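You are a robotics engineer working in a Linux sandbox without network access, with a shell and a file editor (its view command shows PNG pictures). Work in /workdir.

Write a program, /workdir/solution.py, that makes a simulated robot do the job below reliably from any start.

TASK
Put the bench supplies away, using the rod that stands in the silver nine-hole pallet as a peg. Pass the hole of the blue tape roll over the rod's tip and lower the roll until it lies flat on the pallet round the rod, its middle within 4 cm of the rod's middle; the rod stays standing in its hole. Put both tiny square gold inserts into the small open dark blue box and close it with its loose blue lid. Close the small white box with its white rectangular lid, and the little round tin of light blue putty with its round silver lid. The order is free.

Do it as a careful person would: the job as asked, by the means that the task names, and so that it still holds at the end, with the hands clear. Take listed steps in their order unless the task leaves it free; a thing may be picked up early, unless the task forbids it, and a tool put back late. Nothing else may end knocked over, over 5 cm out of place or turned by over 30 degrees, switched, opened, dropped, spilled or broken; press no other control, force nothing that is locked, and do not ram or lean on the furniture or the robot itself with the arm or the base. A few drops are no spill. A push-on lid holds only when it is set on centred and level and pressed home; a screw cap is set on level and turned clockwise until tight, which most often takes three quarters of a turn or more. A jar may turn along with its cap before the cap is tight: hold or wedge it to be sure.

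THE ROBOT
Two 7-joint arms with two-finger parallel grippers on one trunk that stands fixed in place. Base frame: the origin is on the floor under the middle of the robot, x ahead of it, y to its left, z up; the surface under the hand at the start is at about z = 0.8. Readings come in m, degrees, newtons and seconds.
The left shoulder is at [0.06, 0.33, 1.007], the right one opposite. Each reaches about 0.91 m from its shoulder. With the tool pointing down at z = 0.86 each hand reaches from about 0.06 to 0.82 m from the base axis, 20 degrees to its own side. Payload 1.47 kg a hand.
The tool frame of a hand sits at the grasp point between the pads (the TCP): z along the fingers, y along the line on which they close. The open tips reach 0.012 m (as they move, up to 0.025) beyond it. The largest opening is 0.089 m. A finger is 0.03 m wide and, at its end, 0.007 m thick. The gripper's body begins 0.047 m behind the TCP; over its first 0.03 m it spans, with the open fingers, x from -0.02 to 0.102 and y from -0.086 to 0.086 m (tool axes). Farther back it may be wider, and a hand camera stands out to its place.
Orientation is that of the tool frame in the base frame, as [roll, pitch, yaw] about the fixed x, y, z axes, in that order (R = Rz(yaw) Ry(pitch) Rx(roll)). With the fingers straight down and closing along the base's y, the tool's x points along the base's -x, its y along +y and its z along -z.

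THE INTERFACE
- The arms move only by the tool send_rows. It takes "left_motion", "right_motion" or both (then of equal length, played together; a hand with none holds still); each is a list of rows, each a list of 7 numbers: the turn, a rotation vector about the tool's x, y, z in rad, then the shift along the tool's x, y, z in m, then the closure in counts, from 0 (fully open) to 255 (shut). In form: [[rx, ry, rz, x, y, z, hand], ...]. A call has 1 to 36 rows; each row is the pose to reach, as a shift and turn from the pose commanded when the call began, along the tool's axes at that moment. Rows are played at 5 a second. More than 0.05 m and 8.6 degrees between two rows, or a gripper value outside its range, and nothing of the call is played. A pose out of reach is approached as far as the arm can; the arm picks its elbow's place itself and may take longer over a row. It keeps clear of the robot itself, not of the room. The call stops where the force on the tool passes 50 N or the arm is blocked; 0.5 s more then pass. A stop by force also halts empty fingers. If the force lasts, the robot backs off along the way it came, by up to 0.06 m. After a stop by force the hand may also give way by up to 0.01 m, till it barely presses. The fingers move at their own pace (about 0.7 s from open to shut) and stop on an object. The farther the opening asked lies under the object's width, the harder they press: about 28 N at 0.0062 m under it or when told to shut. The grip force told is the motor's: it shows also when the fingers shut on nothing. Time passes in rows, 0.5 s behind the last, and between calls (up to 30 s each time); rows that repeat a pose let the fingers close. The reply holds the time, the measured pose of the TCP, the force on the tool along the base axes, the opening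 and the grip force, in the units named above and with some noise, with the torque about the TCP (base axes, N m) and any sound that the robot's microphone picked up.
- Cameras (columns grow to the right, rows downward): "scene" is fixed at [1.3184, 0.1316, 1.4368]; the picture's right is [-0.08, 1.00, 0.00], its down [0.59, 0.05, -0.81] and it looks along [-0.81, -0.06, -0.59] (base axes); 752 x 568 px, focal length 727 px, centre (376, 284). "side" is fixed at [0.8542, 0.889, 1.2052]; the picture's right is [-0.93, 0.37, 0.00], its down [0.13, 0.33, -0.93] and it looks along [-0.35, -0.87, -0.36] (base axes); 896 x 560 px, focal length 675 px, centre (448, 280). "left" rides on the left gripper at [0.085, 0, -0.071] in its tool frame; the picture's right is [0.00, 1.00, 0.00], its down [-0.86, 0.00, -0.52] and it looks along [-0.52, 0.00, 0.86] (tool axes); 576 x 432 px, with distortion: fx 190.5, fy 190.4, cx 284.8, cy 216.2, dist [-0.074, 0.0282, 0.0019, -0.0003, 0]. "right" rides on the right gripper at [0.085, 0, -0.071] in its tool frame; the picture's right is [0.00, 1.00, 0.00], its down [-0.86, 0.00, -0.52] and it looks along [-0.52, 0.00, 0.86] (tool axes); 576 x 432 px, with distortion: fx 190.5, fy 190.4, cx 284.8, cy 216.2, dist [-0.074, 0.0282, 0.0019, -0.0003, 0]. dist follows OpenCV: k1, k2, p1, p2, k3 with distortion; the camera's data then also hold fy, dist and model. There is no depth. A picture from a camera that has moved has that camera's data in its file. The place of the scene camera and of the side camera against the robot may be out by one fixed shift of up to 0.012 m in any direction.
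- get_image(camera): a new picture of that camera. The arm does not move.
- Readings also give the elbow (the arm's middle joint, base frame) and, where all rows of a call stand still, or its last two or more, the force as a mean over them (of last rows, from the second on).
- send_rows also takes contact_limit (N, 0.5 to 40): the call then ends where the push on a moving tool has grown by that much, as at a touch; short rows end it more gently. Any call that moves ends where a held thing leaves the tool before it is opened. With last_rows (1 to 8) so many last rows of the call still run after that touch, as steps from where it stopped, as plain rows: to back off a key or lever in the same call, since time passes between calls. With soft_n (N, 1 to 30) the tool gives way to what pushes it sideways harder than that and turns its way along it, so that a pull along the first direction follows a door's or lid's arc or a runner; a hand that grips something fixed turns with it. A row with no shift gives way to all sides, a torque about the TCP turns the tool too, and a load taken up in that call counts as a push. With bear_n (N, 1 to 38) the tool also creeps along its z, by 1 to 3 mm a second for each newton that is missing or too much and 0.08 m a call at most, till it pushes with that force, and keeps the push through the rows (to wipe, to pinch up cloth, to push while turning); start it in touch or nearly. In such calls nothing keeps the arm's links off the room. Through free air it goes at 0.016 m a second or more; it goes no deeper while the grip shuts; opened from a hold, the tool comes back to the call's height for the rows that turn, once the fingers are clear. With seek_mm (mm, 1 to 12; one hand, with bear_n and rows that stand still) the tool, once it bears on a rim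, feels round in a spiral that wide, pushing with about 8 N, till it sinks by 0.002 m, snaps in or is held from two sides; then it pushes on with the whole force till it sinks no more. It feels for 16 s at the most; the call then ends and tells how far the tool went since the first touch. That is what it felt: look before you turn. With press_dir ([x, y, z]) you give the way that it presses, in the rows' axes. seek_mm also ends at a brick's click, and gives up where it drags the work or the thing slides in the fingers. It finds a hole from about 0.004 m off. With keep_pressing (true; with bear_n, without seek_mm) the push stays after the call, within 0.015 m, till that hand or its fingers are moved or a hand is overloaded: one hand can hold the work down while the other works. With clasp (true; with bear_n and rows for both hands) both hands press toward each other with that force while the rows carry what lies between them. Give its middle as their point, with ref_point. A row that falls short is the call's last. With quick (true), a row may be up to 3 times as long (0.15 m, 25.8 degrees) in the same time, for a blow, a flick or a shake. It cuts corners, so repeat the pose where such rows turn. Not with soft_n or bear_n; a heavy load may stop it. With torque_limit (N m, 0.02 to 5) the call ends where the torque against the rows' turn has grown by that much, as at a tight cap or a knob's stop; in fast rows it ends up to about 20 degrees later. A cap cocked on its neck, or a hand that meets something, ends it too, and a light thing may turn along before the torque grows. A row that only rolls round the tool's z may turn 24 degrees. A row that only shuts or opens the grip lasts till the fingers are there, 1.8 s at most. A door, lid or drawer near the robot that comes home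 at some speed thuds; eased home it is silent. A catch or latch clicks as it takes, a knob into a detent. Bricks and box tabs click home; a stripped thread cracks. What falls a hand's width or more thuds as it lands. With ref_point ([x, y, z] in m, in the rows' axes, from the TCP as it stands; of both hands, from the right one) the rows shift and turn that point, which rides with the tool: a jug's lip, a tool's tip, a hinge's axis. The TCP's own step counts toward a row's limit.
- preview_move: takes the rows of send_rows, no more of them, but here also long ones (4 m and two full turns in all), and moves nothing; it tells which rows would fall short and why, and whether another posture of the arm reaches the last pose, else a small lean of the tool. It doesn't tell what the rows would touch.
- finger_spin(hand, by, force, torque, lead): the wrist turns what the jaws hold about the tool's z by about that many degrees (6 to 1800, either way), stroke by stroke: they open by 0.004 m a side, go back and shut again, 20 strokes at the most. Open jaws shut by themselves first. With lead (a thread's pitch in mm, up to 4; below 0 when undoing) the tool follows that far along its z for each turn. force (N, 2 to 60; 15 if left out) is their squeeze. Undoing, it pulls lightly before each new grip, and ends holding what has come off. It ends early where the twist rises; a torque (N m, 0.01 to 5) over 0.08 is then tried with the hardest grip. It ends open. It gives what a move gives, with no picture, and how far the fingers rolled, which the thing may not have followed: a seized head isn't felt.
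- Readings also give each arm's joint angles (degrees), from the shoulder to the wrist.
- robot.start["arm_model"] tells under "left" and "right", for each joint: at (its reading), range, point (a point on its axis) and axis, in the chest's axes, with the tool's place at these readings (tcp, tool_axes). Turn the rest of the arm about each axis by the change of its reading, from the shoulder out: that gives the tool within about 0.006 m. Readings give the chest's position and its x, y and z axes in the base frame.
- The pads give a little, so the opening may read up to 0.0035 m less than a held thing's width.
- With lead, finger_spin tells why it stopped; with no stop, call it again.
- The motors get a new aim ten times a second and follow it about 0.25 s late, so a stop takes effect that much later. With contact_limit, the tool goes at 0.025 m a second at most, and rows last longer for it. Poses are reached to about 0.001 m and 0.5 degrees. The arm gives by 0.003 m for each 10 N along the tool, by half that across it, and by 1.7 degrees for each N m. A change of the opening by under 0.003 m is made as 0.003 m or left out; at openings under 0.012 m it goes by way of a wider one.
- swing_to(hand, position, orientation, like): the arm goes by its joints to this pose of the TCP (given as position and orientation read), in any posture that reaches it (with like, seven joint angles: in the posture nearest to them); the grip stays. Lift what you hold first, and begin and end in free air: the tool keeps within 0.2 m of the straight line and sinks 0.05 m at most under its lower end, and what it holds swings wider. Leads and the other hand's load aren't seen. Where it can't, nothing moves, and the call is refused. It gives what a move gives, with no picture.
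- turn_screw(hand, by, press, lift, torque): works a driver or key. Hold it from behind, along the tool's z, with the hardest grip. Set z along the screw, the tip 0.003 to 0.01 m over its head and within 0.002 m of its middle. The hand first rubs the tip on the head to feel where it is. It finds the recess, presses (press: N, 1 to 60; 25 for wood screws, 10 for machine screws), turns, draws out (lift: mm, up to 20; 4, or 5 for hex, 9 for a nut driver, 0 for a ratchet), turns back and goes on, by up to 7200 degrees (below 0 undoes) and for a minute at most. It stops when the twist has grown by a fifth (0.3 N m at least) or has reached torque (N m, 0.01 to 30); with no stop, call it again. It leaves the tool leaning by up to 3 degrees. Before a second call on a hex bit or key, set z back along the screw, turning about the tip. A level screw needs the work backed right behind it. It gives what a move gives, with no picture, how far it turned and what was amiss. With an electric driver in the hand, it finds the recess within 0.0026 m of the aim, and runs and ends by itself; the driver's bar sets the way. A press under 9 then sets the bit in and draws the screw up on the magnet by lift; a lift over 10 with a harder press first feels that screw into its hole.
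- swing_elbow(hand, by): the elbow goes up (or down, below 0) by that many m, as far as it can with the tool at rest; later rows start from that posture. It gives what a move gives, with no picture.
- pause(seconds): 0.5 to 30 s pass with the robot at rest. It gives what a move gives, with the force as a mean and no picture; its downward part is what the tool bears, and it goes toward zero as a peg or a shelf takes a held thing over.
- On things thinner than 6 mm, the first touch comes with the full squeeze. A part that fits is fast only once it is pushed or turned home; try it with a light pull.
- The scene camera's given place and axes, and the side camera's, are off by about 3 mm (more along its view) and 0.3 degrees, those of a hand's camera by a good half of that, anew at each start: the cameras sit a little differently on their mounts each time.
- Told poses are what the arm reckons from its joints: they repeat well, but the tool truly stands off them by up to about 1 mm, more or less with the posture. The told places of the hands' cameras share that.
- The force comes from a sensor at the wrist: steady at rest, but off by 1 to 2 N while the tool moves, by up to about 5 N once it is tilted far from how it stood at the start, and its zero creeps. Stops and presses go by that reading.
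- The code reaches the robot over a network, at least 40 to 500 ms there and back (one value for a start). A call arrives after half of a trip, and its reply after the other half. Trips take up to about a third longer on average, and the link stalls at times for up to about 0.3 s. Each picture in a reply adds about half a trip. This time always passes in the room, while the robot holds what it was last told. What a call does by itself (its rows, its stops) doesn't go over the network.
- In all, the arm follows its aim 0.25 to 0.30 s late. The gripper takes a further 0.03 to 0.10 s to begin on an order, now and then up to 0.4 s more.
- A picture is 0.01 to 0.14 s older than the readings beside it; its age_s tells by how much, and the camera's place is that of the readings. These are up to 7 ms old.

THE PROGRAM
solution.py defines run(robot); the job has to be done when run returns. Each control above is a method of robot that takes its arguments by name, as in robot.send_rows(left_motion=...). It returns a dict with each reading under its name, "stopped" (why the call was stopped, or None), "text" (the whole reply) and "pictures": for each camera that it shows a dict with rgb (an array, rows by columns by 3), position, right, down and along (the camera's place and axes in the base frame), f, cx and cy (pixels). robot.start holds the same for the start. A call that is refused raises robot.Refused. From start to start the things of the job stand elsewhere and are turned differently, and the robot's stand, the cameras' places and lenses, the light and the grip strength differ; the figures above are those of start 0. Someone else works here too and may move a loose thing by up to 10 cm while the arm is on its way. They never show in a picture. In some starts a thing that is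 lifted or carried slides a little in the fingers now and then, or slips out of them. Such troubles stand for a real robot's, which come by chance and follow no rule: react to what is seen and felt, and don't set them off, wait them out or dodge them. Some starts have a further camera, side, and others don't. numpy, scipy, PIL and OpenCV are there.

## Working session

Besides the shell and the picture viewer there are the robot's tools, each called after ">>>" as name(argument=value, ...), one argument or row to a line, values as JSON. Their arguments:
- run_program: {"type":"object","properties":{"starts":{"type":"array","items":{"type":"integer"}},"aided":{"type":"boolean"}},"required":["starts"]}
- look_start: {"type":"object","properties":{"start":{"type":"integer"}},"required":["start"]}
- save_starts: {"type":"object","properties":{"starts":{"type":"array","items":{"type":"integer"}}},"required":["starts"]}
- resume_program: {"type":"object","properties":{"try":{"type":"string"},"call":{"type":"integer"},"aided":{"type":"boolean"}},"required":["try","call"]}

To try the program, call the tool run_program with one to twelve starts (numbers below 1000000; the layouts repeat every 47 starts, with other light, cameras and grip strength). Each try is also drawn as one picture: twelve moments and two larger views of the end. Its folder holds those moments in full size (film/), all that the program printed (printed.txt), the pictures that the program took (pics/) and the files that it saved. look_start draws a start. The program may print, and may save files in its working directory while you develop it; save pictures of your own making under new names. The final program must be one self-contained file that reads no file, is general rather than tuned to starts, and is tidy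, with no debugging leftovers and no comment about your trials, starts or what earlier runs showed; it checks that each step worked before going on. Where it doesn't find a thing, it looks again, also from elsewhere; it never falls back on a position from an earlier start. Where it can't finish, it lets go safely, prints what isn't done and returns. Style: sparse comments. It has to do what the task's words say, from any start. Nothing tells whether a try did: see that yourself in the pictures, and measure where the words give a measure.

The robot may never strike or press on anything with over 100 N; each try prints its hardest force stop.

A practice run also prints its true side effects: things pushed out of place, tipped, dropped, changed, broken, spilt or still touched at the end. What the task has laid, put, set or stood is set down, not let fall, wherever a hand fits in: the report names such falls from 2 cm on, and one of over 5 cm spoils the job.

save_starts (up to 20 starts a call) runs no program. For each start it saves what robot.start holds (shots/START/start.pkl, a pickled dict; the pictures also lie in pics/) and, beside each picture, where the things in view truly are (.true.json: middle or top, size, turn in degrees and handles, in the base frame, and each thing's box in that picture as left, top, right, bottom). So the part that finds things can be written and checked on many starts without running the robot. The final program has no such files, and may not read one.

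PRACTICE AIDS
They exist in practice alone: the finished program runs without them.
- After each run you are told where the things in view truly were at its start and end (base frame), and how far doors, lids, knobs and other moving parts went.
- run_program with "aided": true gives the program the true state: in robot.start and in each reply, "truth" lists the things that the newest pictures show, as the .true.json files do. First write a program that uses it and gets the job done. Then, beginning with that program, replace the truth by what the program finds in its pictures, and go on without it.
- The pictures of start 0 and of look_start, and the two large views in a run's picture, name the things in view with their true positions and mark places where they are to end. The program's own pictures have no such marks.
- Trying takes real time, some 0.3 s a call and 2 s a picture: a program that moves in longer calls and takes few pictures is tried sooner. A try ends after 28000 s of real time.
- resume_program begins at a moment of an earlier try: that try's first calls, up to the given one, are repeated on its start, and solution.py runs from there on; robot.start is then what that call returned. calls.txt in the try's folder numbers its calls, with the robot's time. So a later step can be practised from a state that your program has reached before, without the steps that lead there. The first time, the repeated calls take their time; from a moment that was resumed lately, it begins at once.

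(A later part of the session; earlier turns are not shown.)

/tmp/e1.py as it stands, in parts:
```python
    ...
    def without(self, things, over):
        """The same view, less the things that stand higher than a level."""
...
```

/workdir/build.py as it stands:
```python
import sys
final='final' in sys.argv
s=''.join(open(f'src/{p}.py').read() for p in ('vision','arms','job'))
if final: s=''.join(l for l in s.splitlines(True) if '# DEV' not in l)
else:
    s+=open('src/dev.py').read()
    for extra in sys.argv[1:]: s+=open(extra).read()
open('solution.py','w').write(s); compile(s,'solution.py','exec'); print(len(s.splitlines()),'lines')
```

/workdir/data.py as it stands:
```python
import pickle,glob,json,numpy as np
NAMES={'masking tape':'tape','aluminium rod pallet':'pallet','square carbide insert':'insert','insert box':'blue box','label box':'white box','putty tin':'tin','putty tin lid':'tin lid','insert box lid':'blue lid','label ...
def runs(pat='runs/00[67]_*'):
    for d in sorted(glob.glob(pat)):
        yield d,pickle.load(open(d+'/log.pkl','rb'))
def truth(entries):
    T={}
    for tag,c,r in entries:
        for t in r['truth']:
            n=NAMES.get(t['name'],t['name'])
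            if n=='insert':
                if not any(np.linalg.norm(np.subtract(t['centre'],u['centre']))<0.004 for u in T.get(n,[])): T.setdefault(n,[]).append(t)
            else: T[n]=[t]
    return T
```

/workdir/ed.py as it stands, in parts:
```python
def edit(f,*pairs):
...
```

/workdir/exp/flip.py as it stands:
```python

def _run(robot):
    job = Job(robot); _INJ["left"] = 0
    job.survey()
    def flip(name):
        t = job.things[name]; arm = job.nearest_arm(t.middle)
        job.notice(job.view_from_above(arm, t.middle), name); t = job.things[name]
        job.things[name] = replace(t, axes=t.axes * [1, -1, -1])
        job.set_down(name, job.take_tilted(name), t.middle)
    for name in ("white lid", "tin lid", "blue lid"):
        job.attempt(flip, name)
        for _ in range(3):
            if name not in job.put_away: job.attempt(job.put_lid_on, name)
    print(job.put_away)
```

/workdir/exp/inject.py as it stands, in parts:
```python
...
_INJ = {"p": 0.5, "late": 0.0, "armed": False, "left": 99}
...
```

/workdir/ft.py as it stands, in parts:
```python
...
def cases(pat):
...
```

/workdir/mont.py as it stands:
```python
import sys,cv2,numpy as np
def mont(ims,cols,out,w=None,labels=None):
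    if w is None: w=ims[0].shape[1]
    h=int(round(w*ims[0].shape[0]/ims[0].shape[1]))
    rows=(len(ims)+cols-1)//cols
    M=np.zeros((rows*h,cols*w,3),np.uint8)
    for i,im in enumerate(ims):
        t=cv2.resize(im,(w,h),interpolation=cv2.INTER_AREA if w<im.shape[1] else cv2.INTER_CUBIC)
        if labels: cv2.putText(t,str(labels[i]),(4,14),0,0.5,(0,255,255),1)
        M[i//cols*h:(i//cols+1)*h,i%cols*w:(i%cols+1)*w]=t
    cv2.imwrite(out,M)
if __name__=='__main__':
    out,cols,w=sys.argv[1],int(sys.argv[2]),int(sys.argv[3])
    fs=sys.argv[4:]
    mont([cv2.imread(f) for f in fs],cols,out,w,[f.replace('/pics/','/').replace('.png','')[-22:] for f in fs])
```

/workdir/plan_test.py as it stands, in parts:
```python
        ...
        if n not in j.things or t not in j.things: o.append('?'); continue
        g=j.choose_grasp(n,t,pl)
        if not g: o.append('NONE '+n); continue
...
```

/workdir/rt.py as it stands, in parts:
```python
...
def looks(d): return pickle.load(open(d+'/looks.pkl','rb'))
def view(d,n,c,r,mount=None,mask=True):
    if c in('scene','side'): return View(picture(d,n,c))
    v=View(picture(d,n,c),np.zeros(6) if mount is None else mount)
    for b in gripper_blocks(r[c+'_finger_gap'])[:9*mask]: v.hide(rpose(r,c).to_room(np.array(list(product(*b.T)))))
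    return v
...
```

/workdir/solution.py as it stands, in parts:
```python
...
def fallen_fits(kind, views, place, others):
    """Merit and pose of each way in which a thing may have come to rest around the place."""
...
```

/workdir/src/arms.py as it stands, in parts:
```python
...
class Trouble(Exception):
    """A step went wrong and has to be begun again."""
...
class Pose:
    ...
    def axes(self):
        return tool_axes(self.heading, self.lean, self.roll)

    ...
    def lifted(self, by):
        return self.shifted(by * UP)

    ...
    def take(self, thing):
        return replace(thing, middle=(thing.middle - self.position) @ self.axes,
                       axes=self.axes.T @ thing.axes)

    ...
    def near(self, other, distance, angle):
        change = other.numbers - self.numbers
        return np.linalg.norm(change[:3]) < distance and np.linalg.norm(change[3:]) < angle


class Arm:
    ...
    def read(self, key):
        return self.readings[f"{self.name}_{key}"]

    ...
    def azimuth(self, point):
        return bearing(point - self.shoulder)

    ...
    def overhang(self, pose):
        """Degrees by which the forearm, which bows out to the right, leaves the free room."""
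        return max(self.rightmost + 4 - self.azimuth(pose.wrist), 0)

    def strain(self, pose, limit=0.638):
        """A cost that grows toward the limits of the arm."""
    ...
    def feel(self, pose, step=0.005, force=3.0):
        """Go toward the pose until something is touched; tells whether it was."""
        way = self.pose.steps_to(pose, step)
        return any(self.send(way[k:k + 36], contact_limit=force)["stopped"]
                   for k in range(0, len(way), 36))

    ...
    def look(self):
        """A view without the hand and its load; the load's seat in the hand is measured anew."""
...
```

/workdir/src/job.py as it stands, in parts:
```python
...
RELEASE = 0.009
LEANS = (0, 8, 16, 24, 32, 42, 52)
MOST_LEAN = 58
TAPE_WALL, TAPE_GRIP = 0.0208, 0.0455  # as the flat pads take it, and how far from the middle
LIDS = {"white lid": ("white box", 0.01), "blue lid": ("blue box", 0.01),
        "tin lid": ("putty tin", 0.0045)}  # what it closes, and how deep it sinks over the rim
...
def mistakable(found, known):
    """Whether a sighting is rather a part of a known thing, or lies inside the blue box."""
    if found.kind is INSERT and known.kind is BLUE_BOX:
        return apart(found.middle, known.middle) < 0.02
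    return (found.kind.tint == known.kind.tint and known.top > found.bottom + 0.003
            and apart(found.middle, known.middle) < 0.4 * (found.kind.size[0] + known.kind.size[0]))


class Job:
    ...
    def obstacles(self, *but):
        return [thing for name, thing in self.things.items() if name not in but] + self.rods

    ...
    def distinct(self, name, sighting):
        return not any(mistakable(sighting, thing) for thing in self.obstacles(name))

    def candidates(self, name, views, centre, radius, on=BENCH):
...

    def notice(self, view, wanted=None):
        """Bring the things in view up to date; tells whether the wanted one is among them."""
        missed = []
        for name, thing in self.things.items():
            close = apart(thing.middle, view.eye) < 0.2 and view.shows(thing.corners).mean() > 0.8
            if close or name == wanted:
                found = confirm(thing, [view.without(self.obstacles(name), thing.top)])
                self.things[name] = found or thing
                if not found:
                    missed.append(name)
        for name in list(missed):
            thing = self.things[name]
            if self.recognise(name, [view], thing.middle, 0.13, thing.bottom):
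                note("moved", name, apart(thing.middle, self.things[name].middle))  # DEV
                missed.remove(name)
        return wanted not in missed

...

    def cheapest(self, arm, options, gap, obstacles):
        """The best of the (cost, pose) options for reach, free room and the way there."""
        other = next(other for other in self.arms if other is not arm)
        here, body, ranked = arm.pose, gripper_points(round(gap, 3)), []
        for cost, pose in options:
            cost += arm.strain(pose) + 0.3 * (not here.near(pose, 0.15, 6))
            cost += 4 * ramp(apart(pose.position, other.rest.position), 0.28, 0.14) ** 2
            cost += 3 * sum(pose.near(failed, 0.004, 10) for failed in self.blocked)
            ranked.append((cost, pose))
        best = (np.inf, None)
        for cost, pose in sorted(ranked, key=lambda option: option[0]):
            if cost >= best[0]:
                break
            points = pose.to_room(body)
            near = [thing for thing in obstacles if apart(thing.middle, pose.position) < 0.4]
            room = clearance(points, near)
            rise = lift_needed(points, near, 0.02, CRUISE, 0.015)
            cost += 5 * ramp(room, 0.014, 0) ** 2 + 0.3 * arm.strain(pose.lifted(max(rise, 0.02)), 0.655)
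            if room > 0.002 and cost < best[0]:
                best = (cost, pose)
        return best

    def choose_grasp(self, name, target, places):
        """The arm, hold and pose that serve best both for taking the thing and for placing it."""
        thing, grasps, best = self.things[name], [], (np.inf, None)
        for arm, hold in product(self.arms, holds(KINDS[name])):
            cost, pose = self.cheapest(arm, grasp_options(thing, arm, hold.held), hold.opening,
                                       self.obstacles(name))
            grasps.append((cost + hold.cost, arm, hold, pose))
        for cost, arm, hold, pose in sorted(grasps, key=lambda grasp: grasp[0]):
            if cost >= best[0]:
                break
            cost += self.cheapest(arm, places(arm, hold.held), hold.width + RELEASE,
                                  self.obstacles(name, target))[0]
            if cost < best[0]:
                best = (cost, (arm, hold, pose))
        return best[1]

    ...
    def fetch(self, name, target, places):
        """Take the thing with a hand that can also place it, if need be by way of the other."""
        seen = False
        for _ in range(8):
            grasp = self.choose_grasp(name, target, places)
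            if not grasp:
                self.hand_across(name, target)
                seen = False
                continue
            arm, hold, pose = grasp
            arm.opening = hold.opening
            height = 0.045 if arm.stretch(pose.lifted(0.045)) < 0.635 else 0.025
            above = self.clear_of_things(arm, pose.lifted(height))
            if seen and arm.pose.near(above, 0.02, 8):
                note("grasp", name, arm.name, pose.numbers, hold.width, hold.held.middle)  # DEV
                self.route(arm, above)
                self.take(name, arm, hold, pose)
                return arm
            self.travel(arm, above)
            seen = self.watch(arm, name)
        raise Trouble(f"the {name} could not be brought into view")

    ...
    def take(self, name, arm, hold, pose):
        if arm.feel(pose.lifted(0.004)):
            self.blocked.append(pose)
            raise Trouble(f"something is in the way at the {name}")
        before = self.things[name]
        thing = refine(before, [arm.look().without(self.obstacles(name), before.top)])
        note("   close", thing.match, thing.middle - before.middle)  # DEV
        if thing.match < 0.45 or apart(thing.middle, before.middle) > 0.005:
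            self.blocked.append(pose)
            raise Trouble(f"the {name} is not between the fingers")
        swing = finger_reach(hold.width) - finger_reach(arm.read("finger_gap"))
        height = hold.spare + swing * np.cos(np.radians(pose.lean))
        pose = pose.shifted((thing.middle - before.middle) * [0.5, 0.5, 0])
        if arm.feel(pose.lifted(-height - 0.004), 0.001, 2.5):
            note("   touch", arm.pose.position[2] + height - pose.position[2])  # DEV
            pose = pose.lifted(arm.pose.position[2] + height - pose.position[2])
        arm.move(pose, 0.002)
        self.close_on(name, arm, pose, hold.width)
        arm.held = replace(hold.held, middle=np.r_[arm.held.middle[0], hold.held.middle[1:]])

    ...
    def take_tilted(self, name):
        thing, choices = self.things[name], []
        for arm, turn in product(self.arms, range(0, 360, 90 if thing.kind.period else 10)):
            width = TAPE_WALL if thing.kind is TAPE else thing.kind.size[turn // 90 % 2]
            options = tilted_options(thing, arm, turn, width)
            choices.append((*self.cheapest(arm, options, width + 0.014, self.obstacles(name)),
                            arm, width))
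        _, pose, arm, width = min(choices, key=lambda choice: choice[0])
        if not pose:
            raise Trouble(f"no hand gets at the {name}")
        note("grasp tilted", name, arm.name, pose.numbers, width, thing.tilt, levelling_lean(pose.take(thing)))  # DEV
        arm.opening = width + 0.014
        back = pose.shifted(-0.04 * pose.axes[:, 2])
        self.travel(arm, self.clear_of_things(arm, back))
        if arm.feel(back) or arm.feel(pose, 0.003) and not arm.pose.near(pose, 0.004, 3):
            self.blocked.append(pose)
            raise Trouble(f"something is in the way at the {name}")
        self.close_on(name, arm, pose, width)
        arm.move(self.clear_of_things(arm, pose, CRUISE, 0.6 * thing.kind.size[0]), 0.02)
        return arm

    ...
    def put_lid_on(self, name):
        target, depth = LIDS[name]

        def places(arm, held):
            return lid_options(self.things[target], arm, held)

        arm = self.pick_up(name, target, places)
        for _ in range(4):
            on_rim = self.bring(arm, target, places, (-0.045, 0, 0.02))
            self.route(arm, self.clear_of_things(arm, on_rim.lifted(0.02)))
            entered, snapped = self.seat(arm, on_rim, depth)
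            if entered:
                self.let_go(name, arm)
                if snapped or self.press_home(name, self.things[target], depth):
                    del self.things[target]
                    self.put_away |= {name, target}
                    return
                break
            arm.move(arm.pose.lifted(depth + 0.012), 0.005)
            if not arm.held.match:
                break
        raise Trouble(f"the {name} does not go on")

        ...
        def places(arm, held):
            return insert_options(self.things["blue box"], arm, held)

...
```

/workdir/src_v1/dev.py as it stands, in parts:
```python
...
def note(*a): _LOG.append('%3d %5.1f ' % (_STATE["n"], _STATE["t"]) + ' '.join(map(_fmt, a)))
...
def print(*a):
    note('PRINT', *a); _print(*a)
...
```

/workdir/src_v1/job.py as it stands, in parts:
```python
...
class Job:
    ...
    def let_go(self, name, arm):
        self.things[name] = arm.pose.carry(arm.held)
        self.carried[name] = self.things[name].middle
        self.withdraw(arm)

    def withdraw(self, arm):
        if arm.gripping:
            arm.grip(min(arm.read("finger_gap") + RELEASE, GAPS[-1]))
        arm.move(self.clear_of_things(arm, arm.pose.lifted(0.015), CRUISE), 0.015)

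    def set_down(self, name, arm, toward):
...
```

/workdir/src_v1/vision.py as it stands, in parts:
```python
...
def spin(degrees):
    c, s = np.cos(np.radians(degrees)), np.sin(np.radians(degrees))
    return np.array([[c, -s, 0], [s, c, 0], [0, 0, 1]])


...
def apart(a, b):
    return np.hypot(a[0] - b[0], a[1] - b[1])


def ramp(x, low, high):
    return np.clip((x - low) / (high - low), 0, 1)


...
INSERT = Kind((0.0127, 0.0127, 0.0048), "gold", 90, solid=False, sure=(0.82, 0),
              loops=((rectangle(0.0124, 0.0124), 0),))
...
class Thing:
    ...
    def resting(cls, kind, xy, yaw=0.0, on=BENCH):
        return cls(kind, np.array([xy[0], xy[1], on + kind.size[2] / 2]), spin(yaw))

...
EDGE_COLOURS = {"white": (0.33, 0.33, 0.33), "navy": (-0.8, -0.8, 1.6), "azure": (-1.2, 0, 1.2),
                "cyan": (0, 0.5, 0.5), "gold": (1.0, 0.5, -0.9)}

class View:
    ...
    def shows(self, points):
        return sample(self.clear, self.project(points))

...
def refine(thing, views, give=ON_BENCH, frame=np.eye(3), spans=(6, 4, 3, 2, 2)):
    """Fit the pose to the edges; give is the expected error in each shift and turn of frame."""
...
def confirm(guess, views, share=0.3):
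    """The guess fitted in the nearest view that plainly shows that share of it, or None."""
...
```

View /workdir/v/a.png

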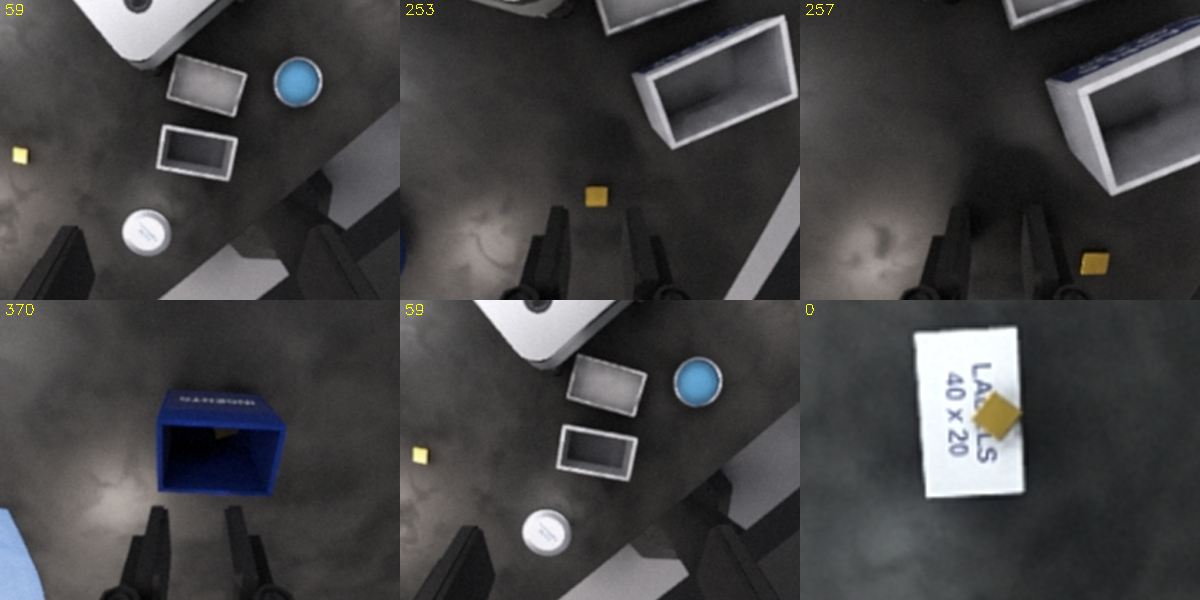

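```bash
cd /workdir && cat > /tmp/t.py <<'E'
from ft import *
import rt
object.__setattr__(INSERT,'sure',(0.3,0))
C=[c for c in [*cases('017_start2*'),*cases('014_*')] if 'insert' in c[2] and ('014' in c[0] or c[3][2]>0.84 or c[1] in(519,407))]
for col in ((1,.5,-.9),(1,.4,-1.2),(1,.3,-1.3)):
  rt.EDGE_COLOURS['gold']=col; G=[];B=[]
  for d,n,name,c,tilt,views,others in C:
    for v in views: v.cache.clear()
    fits=[f for m,f in fallen_fits(INSERT,views,views[0].eye,others) if not any(mistakable(f,o) for o in others)]
    G.append(max([f.match for f in fits if np.linalg.norm(f.middle-c)<0.005],default=0)); B.append(max([f.match for f in fits if np.linalg.norm(f.middle-c)>0.015],default=0))
  print(col,'\n',(np.array(G)*100).astype(int),'\n',(np.array(B)*100).astype(int))
E
python3 - < /tmp/t.py
```

```text
(1, 0.5, -0.9) 
 [ 80 100  81  79 100 100 100 100  96   0 100 100   0 100   0 100 100 100 100 100 100 100 100 100 100 100] 
 [ 0  0  0  0  0  0  0  0  0 72  0  0  0 72  0  0  0  0  0  0  0  0  0  0 74  0]
(1, 0.4, -1.2) 
 [ 99 100  99  97 100 100 100 100  99   0 100 100   0 100   0 100 100 100 100 100 100 100 100 100 100 100] 
 [ 0  0  0  0  0  0 47  0  0 51  0  0  0 72  0  0  0  0  0  0  0  0  0  0 63  0]
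(1, 0.3, -1.3) 
 [100  98  99  99 100 100 100 100  93   0 100 100   0 100   0 100 100 100 100 100 100 100 100 100 100 100] 
 [ 0  0  0  0  0  0 47  0  0  0  0  0  0 55  0  0  0  0  0  0  0  0  0  0 46  0]
```

```bash
cd /workdir && cat > /tmp/t.py <<'E'
from ft import *
import rt
R={}
for d in sorted(glob.glob('runs/01[013467]_*')):
    L=looks(d); M={}
    n0=int([l for l in open(d+'/notes.txt') if 'survey' in l][0].split()[0])
    for x in L:
        if x[1] in('left','right') and x[0]<=n0+60:
            T=[t for t in x[2].get('truth',[]) if t['name']=='square carbide insert' and t['centre'][2]<0.803]
            v=view(d,*x)
            for t in T:
                g=Thing.resting(INSERT,t['centre'],t['yaw'])
                if apart(g.middle,v.eye)<0.2 and v.shows(g.corners).min()>0.9:
                    for col in ((1,.5,-.9),(1,.4,-1.2)):
                        rt.EDGE_COLOURS['gold']=col; v.cache.clear(); R.setdefault(col,[]).append(refine(g,[v]).match)
for c,m in R.items(): m=np.array(m); print(c,len(m),(m>0.82).mean(),(m>0.95).mean(),np.percentile(m,[5,10,20])*100)
E
python3 - < /tmp/t.py
```

```text
(1, 0.5, -0.9) 244 1.0 0.9918032786885246 [100. 100. 100.]
(1, 0.4, -1.2) 244 0.9672131147540983 0.9467213114754098 [ 94.7 100.  100. ]
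```

```bash
cd /workdir && sed -i 's/((1,.5,-.9),(1,.4,-1.2))/((1.1,.5,-1.1),(1.2,.6,-1.3),(1.3,.7,-1.5))/' /tmp/t.py && python3 - < /tmp/t.py; cat > /tmp/t2.py <<'E'
from ft import *
import rt
object.__setattr__(INSERT,'sure',(0.3,0))
C=[c for c in [*cases('017_start2*'),*cases('014_*')] if 'insert' in c[2] and (c[3][2]>0.803 or c[1]==274)]
for col in ((1.1,.5,-1.1),(1.2,.6,-1.3),(1.3,.7,-1.5)):
  rt.EDGE_COLOURS['gold']=col; G=[];B=[]
  for d,n,name,c,tilt,views,others in C:
    for v in views: v.cache.clear()
    fits=[f for m,f in fallen_fits(INSERT,views,views[0].eye,others) if not any(mistakable(f,o) for o in others)]
    G.append(max([f.match for f in fits if np.linalg.norm(f.middle-c)<0.005],default=0)); B.append(max([f.match for f in fits if np.linalg.norm(f.middle-c)>0.015],default=0))
  print(col,(np.array(G)*100).astype(int),(np.array(B)*100).astype(int))
E
python3 - < /tmp/t2.py
```

```text
(1.1, 0.5, -1.1) 244 0.9959016393442623 0.9918032786885246 [100. 100. 100.]
(1.2, 0.6, -1.3) 244 0.9959016393442623 0.9918032786885246 [100. 100. 100.]
(1.3, 0.7, -1.5) 244 0.9959016393442623 0.9918032786885246 [100. 100. 100.]
(1.1, 0.5, -1.1) [ 86  90  85  97   0   0   0 100] [ 0  0  0  0 66  0  0 64]
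(1.2, 0.6, -1.3) [ 88  92  87  98   0   0   0 100] [ 0  0  0  0 64  0  0 64]
(1.3, 0.7, -1.5) [ 90  93  89  98   0   0   0 100] [ 0  0  0  0 63  0  0 65]
```

```bash
cd /workdir && python3 build.py && python3 plan_test.py > /tmp/plan_a.txt; python3 - <<'E'
from ed import edit
edit('src/vision.py',('"gold": (1.0, 0.5, -0.9)','"gold": (1.3, 0.7, -1.5)'))
edit('src/arms.py',
('''        return max(self.rightmost + 4 - self.azimuth(pose.wrist), 0)
''','''        elbow = (pose.position - 0.6 * pose.axes[:, 2] - self.shoulder) @ spin(self.rightmost)
        swung = -140 * elbow[1] * ramp(pose.lean, 24, 42)
        return max(self.rightmost + 4 - self.azimuth(pose.wrist), swung, 0)
'''))
edit('src/job.py',
('''                found = confirm(thing, [view.without(self.obstacles(name), thing.top)])
                self.things[name] = found or thing
                if not found:
''','''                shown, screened = self.past_others(name, view)
                found = confirm(thing, [shown])
                self.things[name] = found or thing
                if not found and not screened:
'''),
('''    def notice(self''','''    def past_others(self, name, view):
        """The view less all that is taller than the thing, and whether that hides much of it."""
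        thing = self.things[name]
        shown = view.without(self.obstacles(name), thing.top)
        return shown, np.mean(view.shows(thing.corners) - shown.shows(thing.corners)) > 0.3

    def notice(self'''),
(('        thing = refine(before, [arm.look().without','        swing = finger_reach'),'''        shown, screened = self.past_others(name, arm.look())
        thing = before if screened else refine(before, [shown])
        note("   close", thing.match, thing.middle - before.middle, screened)  # DEV
        if not screened and (thing.match < 0.45 or apart(thing.middle, before.middle) > 0.005):
            self.give_up(pose, f"the {name} is not between the fingers")
'''),
('''        if arm.feel(pose.lifted(0.004)):
            self.blocked.append(pose)
            raise Trouble(f"something is in the way at the {name}")
''','''        if arm.feel(pose.lifted(0.004)):
            self.give_up(pose, f"something is in the way at the {name}")
'''),
('''0.004, 3):
            self.blocked.append(pose)
            raise Trouble(f"something is in the way at the {name}")
''','''0.004, 3):
            self.give_up(pose, f"something is in the way at the {name}")
'''),
('''            self.blocked.append(pose)
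            raise Trouble(f"the fingers did not get the {name}")
        arm.held = arm.pose.take(self.things.pop(name))
''','''            self.carried[name] = self.things[name]
            self.give_up(pose, f"the fingers did not get the {name}")
        arm.held = arm.pose.take(self.things.pop(name))

    def give_up(self, pose, why):
        self.blocked.append(pose)
        raise Trouble(why)
'''),
('width + 0.014, self.obstacles(name)','width + RELEASE, self.obstacles(name)'),
('arm.opening = width + 0.014','arm.opening = width + RELEASE'),
('''    def cheapest(self, arm, options, gap, obstacles):
        """The best of the (cost, pose) options for reach, free room and the way there."""''','''    def cheapest(self, arm, options, gap, obstacles, way=0.0):
        """The best of the (cost, pose) options for reach, free room and, so weighted, the way."""'''),
('arm.strain(pose) + 0.3 * (not here.near(pose, 0.15, 6))','arm.strain(pose)\n            cost += way * (apart(here.position, pose.position) > 0.08 or not here.near(pose, 1, 6))'),
('def choose_grasp(self, name, target, places):','def choose_grasp(self, name, target, places, way):'),
('''                                       self.obstacles(name))
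            grasps''','''                                       self.obstacles(name), way)
            grasps'''),
('''        for _ in range(8):
            grasp = self.choose_grasp(name, target, places)''','''        for way in WAY_WEIGHTS:
            grasp = self.choose_grasp(name, target, places, way)'''),
('''        for _ in range(8):
            _, pose = self.cheapest(arm, places(arm, arm.held), arm.read("finger_gap") + RELEASE,
                                    self.obstacles(target))''','''        for way in WAY_WEIGHTS:
            _, pose = self.cheapest(arm, places(arm, arm.held), arm.read("finger_gap") + RELEASE,
                                    self.obstacles(target), way)'''),
('MOST_LEAN = 58\n','MOST_LEAN = 58\nWAY_WEIGHTS = (0.3, 0.3, 0.6, 1, 2, 3, 3, 3)  # each new look makes a change of plan dearer\n'),
('(-0.045, 0, 0.02)','(-0.065, 0, 0.02)'))
edit('plan_test.py',('j.choose_grasp(n,t,pl)','j.choose_grasp(n,t,pl,0.3)'))
E
python3 build.py && python3 plan_test.py > /tmp/plan_b.txt; diff <(cut -d'|' -f1,3- /tmp/plan_a.txt) <(cut -d'|' -f1,3- /tmp/plan_b.txt) | grep '^[<>]' | head -20; grep -c NONE /tmp/plan_b.txt; grep -oE "\br(3|4|5)[0-9]/[0-9]+|\br[0-9]+/(3|4|5)[0-9]" /tmp/plan_b.txt | sort | uniq -c
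```

```text
1562 lines
1575 lines
0
      1 r0/32
      1 r16/32
      3 r32/32
      1 r42/42
```

```bash
cd /workdir && cat > sq.py <<'E'
import sys,glob,re
for d in sorted(glob.glob('runs/%s_start*'%sys.argv[1])):
    o=[]
    for l in open(d+'/notes.txt'):
        w=l.split()
        if len(w)<3: o.append(l.strip()); continue
        n,t=w[0],' '.join(w[2:])
        if t.startswith('INJECT truth'):
            e=w[-1]; tilt=w[-3]
            if e=='None' or float(e)>0.003: o.append(f'{n}:SEE {e} t{tilt} z{w[-5]}')
            elif tilt!='0': o.append('t'+tilt)
        elif t.startswith('PRINT {') or 'All is put' in t: pass
        elif 'it slipped' in t: o.append(n+':slip')
        elif t.startswith('PRINT'): o.append(n+':'+t.split(':')[-1].replace('the ','')[-44:])
        elif t.startswith('DONE'): o.append('<'+w[3]+'>')
        elif t.startswith('grasp tilted'): o.append('gt%s/%s'%(w[-4].strip(']').split('.')[0],w[-1].split('.')[0]))
        elif t.startswith(('moved','unseen','MISSING','lid missed','tape missed','press home')): o.append(n+':'+t[:26])
        elif 'leant' in t: o.append(n+':LEANT '+t[-14:])
        elif 'out of reach' in t and 'swing_elbow' not in t: o.append(n+':reach')
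        elif 'seek_mm' in t: o.append('s')
        elif t.startswith('>>') and 'held thing left' not in t and 'swing_elbow' not in t: o.append(n+':'+t[:90])
        elif t.startswith('refit'): o.append('refit')
        elif t.startswith('end cpu'): o.append(f'end {n} {w[1]}s elbow {w[-1]}')
    print(d[9:],*o)
E
python3 build.py exp/inject.py exp/flip.py
```

```text
1622 lines
```

>>> run_program(
  starts=[66,8],
  aided=true,
)

```text
start 66: the program ran to its end; ended at 774 s after 401 calls; force stops 0; side effects: none; picture: runs/018_start66/film.png
truly, at the start (base frame, m): masking tape middle [0.668, -0.013, 0.812], turned 93.0 degrees; aluminium rod pallet middle [0.591, -0.234, 0.833], turned -61.0 degrees; square carbide insert middle [0.749, 0.133, 0.802], turned 113.0 degrees; insert box middle [0.659, 0.314, 0.823], turned -58.0 degrees; square carbide insert middle [0.714, 0.275, 0.802], turned -114.0 degrees; label box middle [0.561, 0.083, 0.822], turned -129.0 degrees; putty tin middle [0.534, -0.049, 0.806], turned 164.0 degrees; carbide rod blank middle [0.536, -0.221, 0.894], turned -61.0 degrees; putty tin lid middle [0.42, -0.014, 0.803], turned 180.0 degrees; insert box lid middle [0.42, 0.246, 0.806], turned 180.0 degrees; label box lid middle [0.42, 0.116, 0.806], turned 180.0 degrees; ruby tipped master pin middle [0.43, -0.43, 0.852], turned 180.0 degrees; felt oiling block middle [0.44, 0.45, 0.812], turned -165.0 degrees; master pin stand middle [0.43, -0.43, 0.82], turned 180.0 degrees
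truly, at the end (base frame, m): masking tape middle [0.668, -0.013, 0.812], turned 93.0 degrees; aluminium rod pallet middle [0.591, -0.234, 0.833], turned -61.0 degrees; square carbide insert middle [0.749, 0.133, 0.802], turned 113.0 degrees; insert box middle [0.661, 0.314, 0.823], turned -58.0 degrees; square carbide insert middle [0.714, 0.275, 0.802], turned -114.0 degrees; label box middle [0.562, 0.082, 0.822], turned -129.0 degrees; putty tin middle [0.535, -0.049, 0.806], turned 165.0 degrees; insert box lid middle [0.661, 0.314, 0.843], turned 122.0 degrees; bench brush middle [0.667, 0.547, 0.822], turned -160.0 degrees; label box lid middle [0.562, 0.082, 0.84], turned 51.0 degrees; felt oiling block middle [0.44, 0.45, 0.812], turned -165.0 degrees; carbide rod blank middle [0.536, -0.221, 0.894], turned -61.0 degrees; ruby tipped master pin middle [0.43, -0.43, 0.852], turned 180.0 degrees; master pin stand middle [0.43, -0.43, 0.82], turned 180.0 degrees; machine hatch door middle [0.44, -0.596, 1.366], slid to 0.0 (shut 0.0, open 0.37); steel setting block middle [0.832, -0.016, 0.811], turned 180.0 degrees
truly, parts that move: machine hatch door slides from 0 (shut) to 370 (open) mm: 0 at the start, 0 to 0 on the way, 0 at the end; measuring spindle turns from 0 (shut) to 360 (open) degrees: 0 at the start, 0 to 0 on the way, 0 at the end
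white lid: it slipped from the fingers
{'white lid', 'blue box', 'white box', 'blue lid', 'putty tin', 'tin lid'}

start 8: the program ran to its end; ended at 917 s after 478 calls; force stops 0; side effects: none; picture: runs/018_start8/film.png
truly, at the start (base frame, m): masking tape middle [0.695, -0.222, 0.812], turned -67.0 degrees; aluminium rod pallet middle [0.427, -0.203, 0.833], turned -1.0 degrees; square carbide insert middle [0.72, 0.267, 0.802], turned -47.0 degrees; insert box middle [0.462, 0.319, 0.823], turned 170.0 degrees; square carbide insert middle [0.636, 0.205, 0.802], turned -24.0 degrees; label box middle [0.651, 0.128, 0.822], turned 131.0 degrees; putty tin middle [0.48, 0.188, 0.806], turned 8.0 degrees; machine hatch door middle [0.44, -0.596, 1.366], slid to 0.0 (shut 0.0, open 0.37); insert box lid middle [0.42, 0.218, 0.806], turned 180.0 degrees; label box lid middle [0.42, 0.088, 0.806], turned 180.0 degrees; felt oiling block middle [0.44, 0.45, 0.812], turned -165.0 degrees; ruby tipped master pin middle [0.43, -0.43, 0.852], turned 180.0 degrees; carbide rod blank middle [0.389, -0.244, 0.894], turned -1.0 degrees; master pin stand middle [0.43, -0.43, 0.82], turned 180.0 degrees; optics carriage middle [0.4, -0.909, 1.22], slid to -0.0 (shut 0.0, open -0.05); putty tin lid middle [0.42, -0.042, 0.803], turned 180.0 degrees
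truly, at the end (base frame, m): masking tape middle [0.695, -0.222, 0.812], turned -67.0 degrees; aluminium rod pallet middle [0.427, -0.203, 0.833], turned -1.0 degrees; square carbide insert middle [0.72, 0.267, 0.802], turned -47.0 degrees; insert box middle [0.462, 0.319, 0.823], turned 170.0 degrees; square carbide insert middle [0.636, 0.205, 0.802], turned -24.0 degrees; label box middle [0.653, 0.127, 0.822], turned 131.0 degrees; putty tin middle [0.482, 0.187, 0.806], turned 8.0 degrees; insert box lid middle [0.462, 0.319, 0.843], turned 170.0 degrees; felt oiling block middle [0.44, 0.45, 0.812], turned -165.0 degrees; putty tin lid middle [0.482, 0.187, 0.81], turned -116.0 degrees; carbide rod blank middle [0.389, -0.244, 0.894], turned -1.0 degrees; label box lid middle [0.653, 0.127, 0.84], turned 131.0 degrees; bench brush middle [0.667, 0.547, 0.822], turned -160.0 degrees; rubber stamp middle [0.45, 0.6, 0.839], turned -100.0 degrees; ruby tipped master pin middle [0.43, -0.43, 0.852], turned 180.0 degrees; master pin stand middle [0.43, -0.43, 0.82], turned 180.0 degrees
truly, parts that move: machine hatch door slides from 0 (shut) to 370 (open) mm: 0 at the start, 0 to 0 on the way, 0 at the end; optics carriage slides from 0 (shut) to -50 (open) mm: -0 at the start, -0 to -0 on the way, -0 at the end
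tin lid: it slipped from the fingers
blue lid: the left arm did not get there
{'white box', 'putty tin', 'blue lid', 'white lid', 'blue box', 'tin lid'}
```

```bash
cd /workdir && python3 sq.py 018
```

```text
start66 gt58/-122 <white> t90 gt36/-54 81:reach 81:slip t180 gt58/-122 t90 gt58/-32 <white> gt58/-122 <tin> t180 gt58/-122 s <tin> gt58/-122 <blue> t90 gt36/-54 t180 gt58/-122 t90 gt24/-66 383:moved white lid .0104 <blue> end 401 773.7s elbow -.4169
start8 gt58/-122 <white> t90 gt58/-31 t180 gt58/-122 t90 gt58/-32 s <white> gt58/-122 <tin> t180 gt58/-122 225:slip t180 gt58/-122 t180 gt58/-122 <tin> 335:moved blue lid .0087 gt58/-122 <blue> t90 gt58/-32 t180 gt58/-122 402:reach 402: left arm did not get there t90 gt58/-32 s <blue> end 478 916.4s elbow -.4751
```

```bash
cd /workdir && cat > el.py <<'E'
import pickle,numpy as np,glob,sys
for d in sorted(glob.glob('runs/%s_start*'%sys.argv[1])):
    A=[(n,r) for n,r in pickle.load(open(d+'/all.pkl','rb'))]; last=-99
    for i,(n,r) in enumerate(A):
        y=r['right_elbow'][1]
        if y<float(sys.argv[2]) and y<=min(q['right_elbow'][1] for _,q in A[max(0,i-4):i+5]) and n>last+6:
            last=n; print(d[9:],n,*[np.round(r['right_'+k],2 if k in('position','elbow') else 0).tolist() for k in('position','orientation','joint angles','elbow')])
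E
python3 el.py 018 -0.39; grep -E "^ *(7[5-9]|8[01]|22[0-5]|39[7-9]|40[0-2]) " runs/018_start66/notes.txt runs/018_start8/notes.txt -h | grep -E "set down|>>|tilted" | cut -c1-250
```

```text
start66 314 [0.35, -0.11, 0.94] [180.0, -20.0, 37.0] [44.0, -34.0, -7.0, 158.0, -7.0, 35.0, 5.0] [-0.02, -0.42, 1.28]
start8 382 [0.35, -0.11, 0.94] [180.0, -20.0, 38.0] [-110.0, 38.0, 147.0, 156.0, -32.0, 40.0, 23.0] [0.04, -0.48, 1.27]
start8 394 [0.44, -0.17, 1.08] [-180.0, -10.0, 19.0] [-119.0, 25.0, 149.0, 121.0, -16.0, 71.0, 16.0] [0.04, -0.42, 1.29]
start8 444 [0.37, -0.11, 0.94] [180.0, -20.0, 36.0] [-112.0, 35.0, 147.0, 154.0, -31.0, 40.0, 22.0] [0.04, -0.46, 1.27]
start8 455 [0.45, -0.18, 1.08] [180.0, -10.0, 18.0] [-120.0, 24.0, 149.0, 121.0, -15.0, 71.0, 16.0] [0.04, -0.41, 1.29]
 78 153.1 set down white lid [.4478 .0889 .8481 135.8 -54.0] 88.6
 80 159.3   >> send_rows {} ight hand): the held thing left the tool {}
 80 159.3 set down white lid [.4678 .0686 .8481 -44.2 -54.0] -88.6
 81 161.7   >> send_rows {}  {'right hand out of reach, approached as far as the arm can': 'row 7 (row 7: the arm is stretched; short by 0.001 m and 3.0 degrees)'}
220 433.1 set down tin lid [.4639 .0797 .8481 -42.1 -54.0] -87.5
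 78 154.8 set down white lid [.4724 .0480 .8287 -1.6 -32.2] -44.0
225 448.6   >> send_rows {} ight hand): the held thing left the tool {}
400 776.9 set down blue lid [.4767 .0072 .8322 -37.9 -32.1] -.0755
401 778.3   >> swing_elbow {}  {'left hand out of reach, approached as far as the arm can': 'row 1'}
402 781.7   >> send_rows {}  {'left hand out of reach, approached as far as the arm can': 'row 13 (row 13: joint 1 at its end (1 is at the shoulder); short by 0.003 m and 8.0 degrees)'}
402 781.7 set down blue lid [.4950 .0110 .8322 7.2 -32.1] 43.4
```

```bash
cd /workdir && cat > exp/late.py <<'E'

_INJ.update(p=0.35, late=0.13, left=10)
E
python3 build.py exp/inject.py exp/late.py
```

```text
1610 lines
```

>>> run_program(
  starts=[18,21,25,26],
  aided=true,
)

```text
start 18: the program ran to its end; ended at 593 s after 396 calls; force stops 0; side effects: none; picture: runs/019_start18/film.png
truly, at the start (base frame, m): masking tape middle [0.732, -0.001, 0.812], turned -107.0 degrees; aluminium rod pallet middle [0.611, -0.303, 0.833], turned 150.0 degrees; square carbide insert middle [0.485, 0.231, 0.802], turned 103.0 degrees; insert box middle [0.553, 0.156, 0.823], turned -179.0 degrees; square carbide insert middle [0.572, 0.102, 0.802], turned -17.0 degrees; label box middle [0.619, -0.094, 0.822], turned 121.0 degrees; putty tin middle [0.613, 0.051, 0.806], turned 26.0 degrees; putty tin lid middle [0.42, -0.166, 0.803], turned 180.0 degrees; insert box lid middle [0.42, 0.094, 0.806], turned 180.0 degrees; label box lid middle [0.42, -0.036, 0.806], turned 180.0 degrees; carbide rod blank middle [0.664, -0.285, 0.894], turned 150.0 degrees; felt oiling block middle [0.44, 0.4, 0.812], turned -165.0 degrees; ruby tipped master pin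 middle [0.43, -0.48, 0.852], turned 180.0 degrees; master pin stand middle [0.43, -0.48, 0.82], turned 180.0 degrees; rubber stamp middle [0.45, 0.55, 0.839], turned -100.0 degrees; bench brush middle [0.667, 0.497, 0.822], turned -160.0 degrees
truly, at the end (base frame, m): masking tape middle [0.651, -0.276, 0.877], turned -129.0 degrees; aluminium rod pallet middle [0.611, -0.303, 0.833], turned 150.0 degrees; square carbide insert middle [0.555, 0.144, 0.804], turned 80.0 degrees; insert box middle [0.549, 0.151, 0.823], turned -178.0 degrees; square carbide insert middle [0.542, 0.153, 0.804], turned 2.0 degrees; label box middle [0.619, -0.094, 0.822], turned 121.0 degrees; putty tin middle [0.618, 0.054, 0.806], turned 31.0 degrees; ruby tipped master pin middle [0.43, -0.48, 0.852], turned 180.0 degrees; felt oiling block middle [0.44, 0.4, 0.812], turned -165.0 degrees; carbide rod blank middle [0.664, -0.285, 0.894], turned 150.0 degrees; master pin stand middle [0.43, -0.48, 0.82], turned 180.0 degrees; insert box lid middle [0.549, 0.151, 0.843], turned -178.0 degrees; machine hatch door middle [0.44, -0.646, 1.366], slid to 0.0 (shut 0.0, open 0.37); label box lid middle [0.619, -0.094, 0.84], turned 121.0 degrees
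truly, parts that move: machine hatch door slides from 0 (shut) to 370 (open) mm: 0 at the start, 0 to 0 on the way, 0 at the end; station power selector turns from 0 (shut) to 60 (open) degrees: 60 at the start, 60 to 60 on the way, 60 at the end; reset button slides from 0 (shut) to 4 (open) mm: -0 at the start, -0 to -0 on the way, -0 at the end; ink pad lid turns from 0 (shut) to 180 (open) degrees: 180 at the start, 180 to 180 on the way, 180 at the end
white lid: it slipped from the fingers
white lid: it slipped from the fingers
white lid: it slipped from the fingers
first insert: it slipped from the fingers
second insert: it slipped from the fingers
second insert: the second insert is not to be seen
blue lid: it slipped from the fingers
All is put away.

start 21: the program ran to its end; ended at 1266 s after 822 calls; force stops 0; side effects: none; picture: runs/019_start21/film.png
truly, at the start (base frame, m): masking tape middle [0.717, -0.008, 0.812], turned -84.0 degrees; aluminium rod pallet middle [0.63, -0.238, 0.833], turned -131.0 degrees; square carbide insert middle [0.661, 0.122, 0.802], turned -75.0 degrees; insert box middle [0.525, 0.098, 0.823], turned 75.0 degrees; square carbide insert middle [0.661, 0.082, 0.802], turned -149.0 degrees; label box middle [0.629, 0.27, 0.822], turned -154.0 degrees; putty tin middle [0.429, -0.188, 0.806], turned -47.0 degrees; insert box lid middle [0.42, 0.241, 0.806], turned 180.0 degrees; putty tin lid middle [0.42, -0.019, 0.803], turned 180.0 degrees; carbide rod blank middle [0.623, -0.182, 0.894], turned -131.0 degrees; label box lid middle [0.42, 0.111, 0.806], turned 180.0 degrees; felt oiling block middle [0.44, 0.45, 0.812], turned -165.0 degrees
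truly, at the end (base frame, m): masking tape middle [0.607, -0.186, 0.877], turned -170.0 degrees; aluminium rod pallet middle [0.63, -0.238, 0.833], turned -131.0 degrees; insert box middle [0.525, 0.096, 0.823], turned 75.0 degrees; label box middle [0.626, 0.278, 0.822], turned -154.0 degrees; putty tin middle [0.43, -0.188, 0.806], turned -49.0 degrees; ruby tipped master pin middle [0.43, -0.43, 0.852], turned 180.0 degrees; master pin stand middle [0.43, -0.43, 0.82], turned 180.0 degrees; machine hatch door middle [0.44, -0.596, 1.366], slid to 0.0 (shut 0.0, open 0.37); felt oiling block middle [0.44, 0.45, 0.812], turned -165.0 degrees; carbide rod blank middle [0.623, -0.182, 0.894], turned -131.0 degrees; putty tin lid middle [0.43, -0.188, 0.81], turned 156.0 degrees; label box lid middle [0.626, 0.278, 0.84], turned -155.0 degrees; insert box lid middle [0.525, 0.096, 0.843], turned -105.0 degrees; rubber stamp middle [0.45, 0.6, 0.839], turned -100.0 degrees; chuck jaw middle [0.4, -0.757, 1.145], slid to -0.0 (shut 0.0, open 0.003); bench brush middle [0.667, 0.547, 0.822], turned -160.0 degrees
truly, parts that move: machine hatch door slides from 0 (shut) to 370 (open) mm: 0 at the start, 0 to 0 on the way, 0 at the end; chuck jaw slides from 0 (shut) to 3 (open) mm: -0 at the start, -0 to -0 on the way, -0 at the end; demagnetiser lid turns from 0 (shut) to 105 (open) degrees: -0 at the start, -0 to -0 on the way, -0 at the end; station power selector turns from 0 (shut) to 60 (open) degrees: 60 at the start, 60 to 60 on the way, 60 at the end; measuring spindle turns from 0 (shut) to 360 (open) degrees: 0 at the start, 0 to 0 on the way, 0 at the end; ink pad lid turns from 0 (shut) to 180 (open) degrees: 180 at the start, 180 to 180 on the way, 180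 at the end; flat digital scale tare button slides from 0 (shut) to 2 (open) mm: -0 at the start, -0 to -0 on the way, -0 at the end; demag button slides from 0 (shut) to 4 (open) mm: -0 at the start, -0 to -0 on the way, -0 at the end
white lid: it slipped from the fingers
white lid: the white lid is not to be seen
white lid: the white lid is not to be seen
white lid: the left arm did not get there
second insert: it slipped from the fingers
second insert: it slipped from the fingers
tape roll: it slipped from the fingers
white lid: the white lid was not found
white lid: the white lid was not found
white lid: the white lid is not to be seen
white lid: the left arm did not get there
white lid: the white lid was not found
white lid: the white lid was not found
white lid: the white lid is not to be seen
white lid: the left arm did not get there
Not done: white lid

start 25: the program ran to its end; ended at 891 s after 432 calls; force stops 0; side effects: none; picture: runs/019_start25/film.png
truly, at the start (base frame, m): masking tape middle [0.677, 0.09, 0.812], turned 172.0 degrees; aluminium rod pallet middle [0.477, -0.088, 0.833], turned -4.0 degrees; square carbide insert middle [0.608, 0.399, 0.802], turned -131.0 degrees; insert box middle [0.619, 0.212, 0.823], turned -50.0 degrees; square carbide insert middle [0.682, 0.224, 0.802], turned -144.0 degrees; label box middle [0.611, 0.316, 0.822], turned -103.0 degrees; putty tin middle [0.454, 0.037, 0.806], turned 9.0 degrees; carbide rod blank middle [0.437, -0.127, 0.894], turned -4.0 degrees; felt oiling block middle [0.49, 0.5, 0.812], turned -165.0 degrees; insert box lid middle [0.47, 0.348, 0.806], turned 180.0 degrees; putty tin lid middle [0.47, 0.088, 0.803], turned 180.0 degrees; rubber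 stamp middle [0.5, 0.65, 0.839], turned -100.0 degrees; label box lid middle [0.47, 0.218, 0.806], turned 180.0 degrees; bench brush middle [0.717, 0.597, 0.822], turned -160.0 degrees; ruby tipped master pin middle [0.48, -0.38, 0.852], turned 180.0 degrees; master pin stand middle [0.48, -0.38, 0.82], turned 180.0 degrees
truly, at the end (base frame, m): masking tape middle [0.476, -0.081, 0.877], turned 129.0 degrees; aluminium rod pallet middle [0.477, -0.088, 0.833], turned -4.0 degrees; insert box middle [0.62, 0.212, 0.823], turned -51.0 degrees; label box middle [0.613, 0.321, 0.822], turned -103.0 degrees; putty tin middle [0.456, 0.039, 0.806], turned 12.0 degrees; ruby tipped master pin middle [0.48, -0.38, 0.852], turned 180.0 degrees; machine hatch door middle [0.49, -0.546, 1.366], slid to 0.0 (shut 0.0, open 0.37); carbide rod blank middle [0.437, -0.127, 0.894], turned -4.0 degrees; master pin stand middle [0.48, -0.38, 0.82], turned 180.0 degrees; label box lid middle [0.613, 0.321, 0.84], turned -104.0 degrees; insert box lid middle [0.62, 0.212, 0.843], turned 129.0 degrees; felt oiling block middle [0.49, 0.5, 0.812], turned -165.0 degrees; putty tin lid middle [0.456, 0.039, 0.81], turned -180.0 degrees
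truly, parts that move: ink pad lid turns from 0 (shut) to 180 (open) degrees: 180 at the start, 180 to 180 on the way, 180 at the end; machine hatch door slides from 0 (shut) to 370 (open) mm: 0 at the start, 0 to 0 on the way, 0 at the end
white lid: it slipped from the fingers
second insert: it slipped from the fingers
tape roll: it slipped from the fingers
tape roll: no hand gets at the tape roll
tape roll: no hand gets at the tape roll
tape roll: no hand gets at the tape roll
tape roll: no hand gets at the tape roll
tape roll: no hand gets at the tape roll
tape roll: no hand gets at the tape roll
tape roll: no hand gets at the tape roll
tape roll: no hand gets at the tape roll
tape roll: no hand gets at the tape roll
tape roll: no hand gets at the tape roll
tape roll: no hand gets at the tape roll
Not done: tape roll

start 26: the program ran to its end; ended at 2643 s after 1744 calls; force stops 0; side effects: cleaning putty/lid on the floor; masking tape was dropped, not set down; picture: runs/019_start26/film.png
truly, at the start (base frame, m): masking tape middle [0.683, -0.227, 0.812], turned -56.0 degrees; aluminium rod pallet middle [0.401, -0.32, 0.833], turned -136.0 degrees; square carbide insert middle [0.633, 0.276, 0.802], turned 2.0 degrees; insert box middle [0.506, 0.245, 0.823], turned -164.0 degrees; square carbide insert middle [0.514, 0.075, 0.802], turned 83.0 degrees; label box middle [0.567, -0.041, 0.822], turned 178.0 degrees; putty tin middle [0.356, -0.089, 0.806], turned 167.0 degrees; insert box lid middle [0.37, 0.225, 0.806], turned 180.0 degrees; label box lid middle [0.37, 0.095, 0.806], turned 180.0 degrees; ruby tipped master pin middle [0.38, -0.48, 0.852], turned 180.0 degrees; machine hatch door middle [0.39, -0.646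, 1.366], slid to 0.0 (shut 0.0, open 0.37); master pin stand middle [0.38, -0.48, 0.82], turned 180.0 degrees; felt oiling block middle [0.39, 0.4, 0.812], turned -165.0 degrees; measuring spindle middle [0.35, -0.82, 1.124], turned to 0.0 degrees (shut 0.0, open 360.0); carbide rod blank middle [0.398, -0.264, 0.894], turned -136.0 degrees; putty tin lid middle [0.37, -0.035, 0.803], turned 180.0 degrees
truly, at the end (base frame, m): masking tape middle [0.401, -0.233, 0.87], turned -63.0 degrees; aluminium rod pallet middle [0.401, -0.32, 0.833], turned -136.0 degrees; insert box middle [0.508, 0.237, 0.823], turned -166.0 degrees; label box middle [0.565, -0.042, 0.822], turned 178.0 degrees; putty tin middle [0.356, -0.089, 0.806], turned 167.0 degrees; carbide rod blank middle [0.398, -0.261, 0.894], turned -147.0 degrees; insert box lid middle [0.508, 0.237, 0.843], turned -165.0 degrees; ruby tipped master pin middle [0.38, -0.48, 0.852], turned 180.0 degrees; felt oiling block middle [0.39, 0.4, 0.812], turned -165.0 degrees; master pin stand middle [0.38, -0.48, 0.82], turned 180.0 degrees; rubber stamp middle [0.4, 0.55, 0.839], turned -100.0 degrees; machine hatch door middle [0.39, -0.646, 1.366], slid to 0.0 (shut 0.0, open 0.37); bench brush middle [0.617, 0.497, 0.822], turned -160.0 degrees; label box lid middle [0.565, -0.042, 0.84], turned 178.0 degrees
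truly, parts that move: machine hatch door slides from 0 (shut) to 370 (open) mm: 0 at the start, 0 to 0 on the way, 0 at the end; measuring spindle turns from 0 (shut) to 360 (open) degrees: 0 at the start, 0 to 0 on the way, 0 at the end; station power selector turns from 0 (shut) to 60 (open) degrees: 60 at the start, 60 to 60 on the way, 60 at the end; demagnetiser lid turns from 0 (shut) to 105 (open) degrees: -0 at the start, -0 to -0 on the way, -0 at the end; reset button slides from 0 (shut) to 4 (open) mm: -0 at the start, -0 to -0 on the way, -0 at the end; demag button slides from 0 (shut) to 4 (open) mm: -0 at the start, -0 to -0 on the way, -0 at the end; ink pad lid turns from 0 (shut) to 180 (open) degrees: 180 at the start, 180 to 180 on the way, 180 at the end; station emergency stop slides from 0 (shut) to 6 (open) mm: 0 at the start, 0 to 0 on the way, 0 at the end
tin lid: it slipped from the fingers
tin lid: it slipped from the fingers
tin lid: it slipped from the fingers
tin lid: the tin lid is not to be seen
second insert: it slipped from the fingers
blue lid: it slipped from the fingers
blue lid: the blue lid is not to be seen
blue lid: the left arm did not get there
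blue lid: the left arm did not get there
tape roll: it slipped from the fingers
tape roll: something is in the way at the tape roll
tape roll: the tape roll is not to be seen
tape roll: the right arm did not get there
tin lid: the right arm did not get there
tin lid: the tin lid was not found
tin lid: the left arm did not get there
tin lid: the left arm did not get there
blue lid: the blue lid is not to be seen
blue lid: the left arm did not get there
blue lid: the blue lid is not to be seen
blue lid: the left arm did not get there
tape roll: the tape roll is not to be seen
tape roll: the tape roll was not found
tape roll: the right arm did not get there
tape roll: the left arm did not get there
tin lid: the right arm did not get there
tin lid: the left arm did not get there
tin lid: the right arm did not get there
tin lid: the left arm did not get there
blue lid: the blue lid is not to be seen
blue lid: the left arm did not get there
blue lid: the blue lid is not to be seen
blue lid: the blue lid is not to be seen
tape roll: the tape roll is not to be seen
tape roll: the right arm did not get there
tape roll: the left arm did not get there
tape roll: the tape roll is not to be seen
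Not done: tin lid, blue lid, tape roll
```

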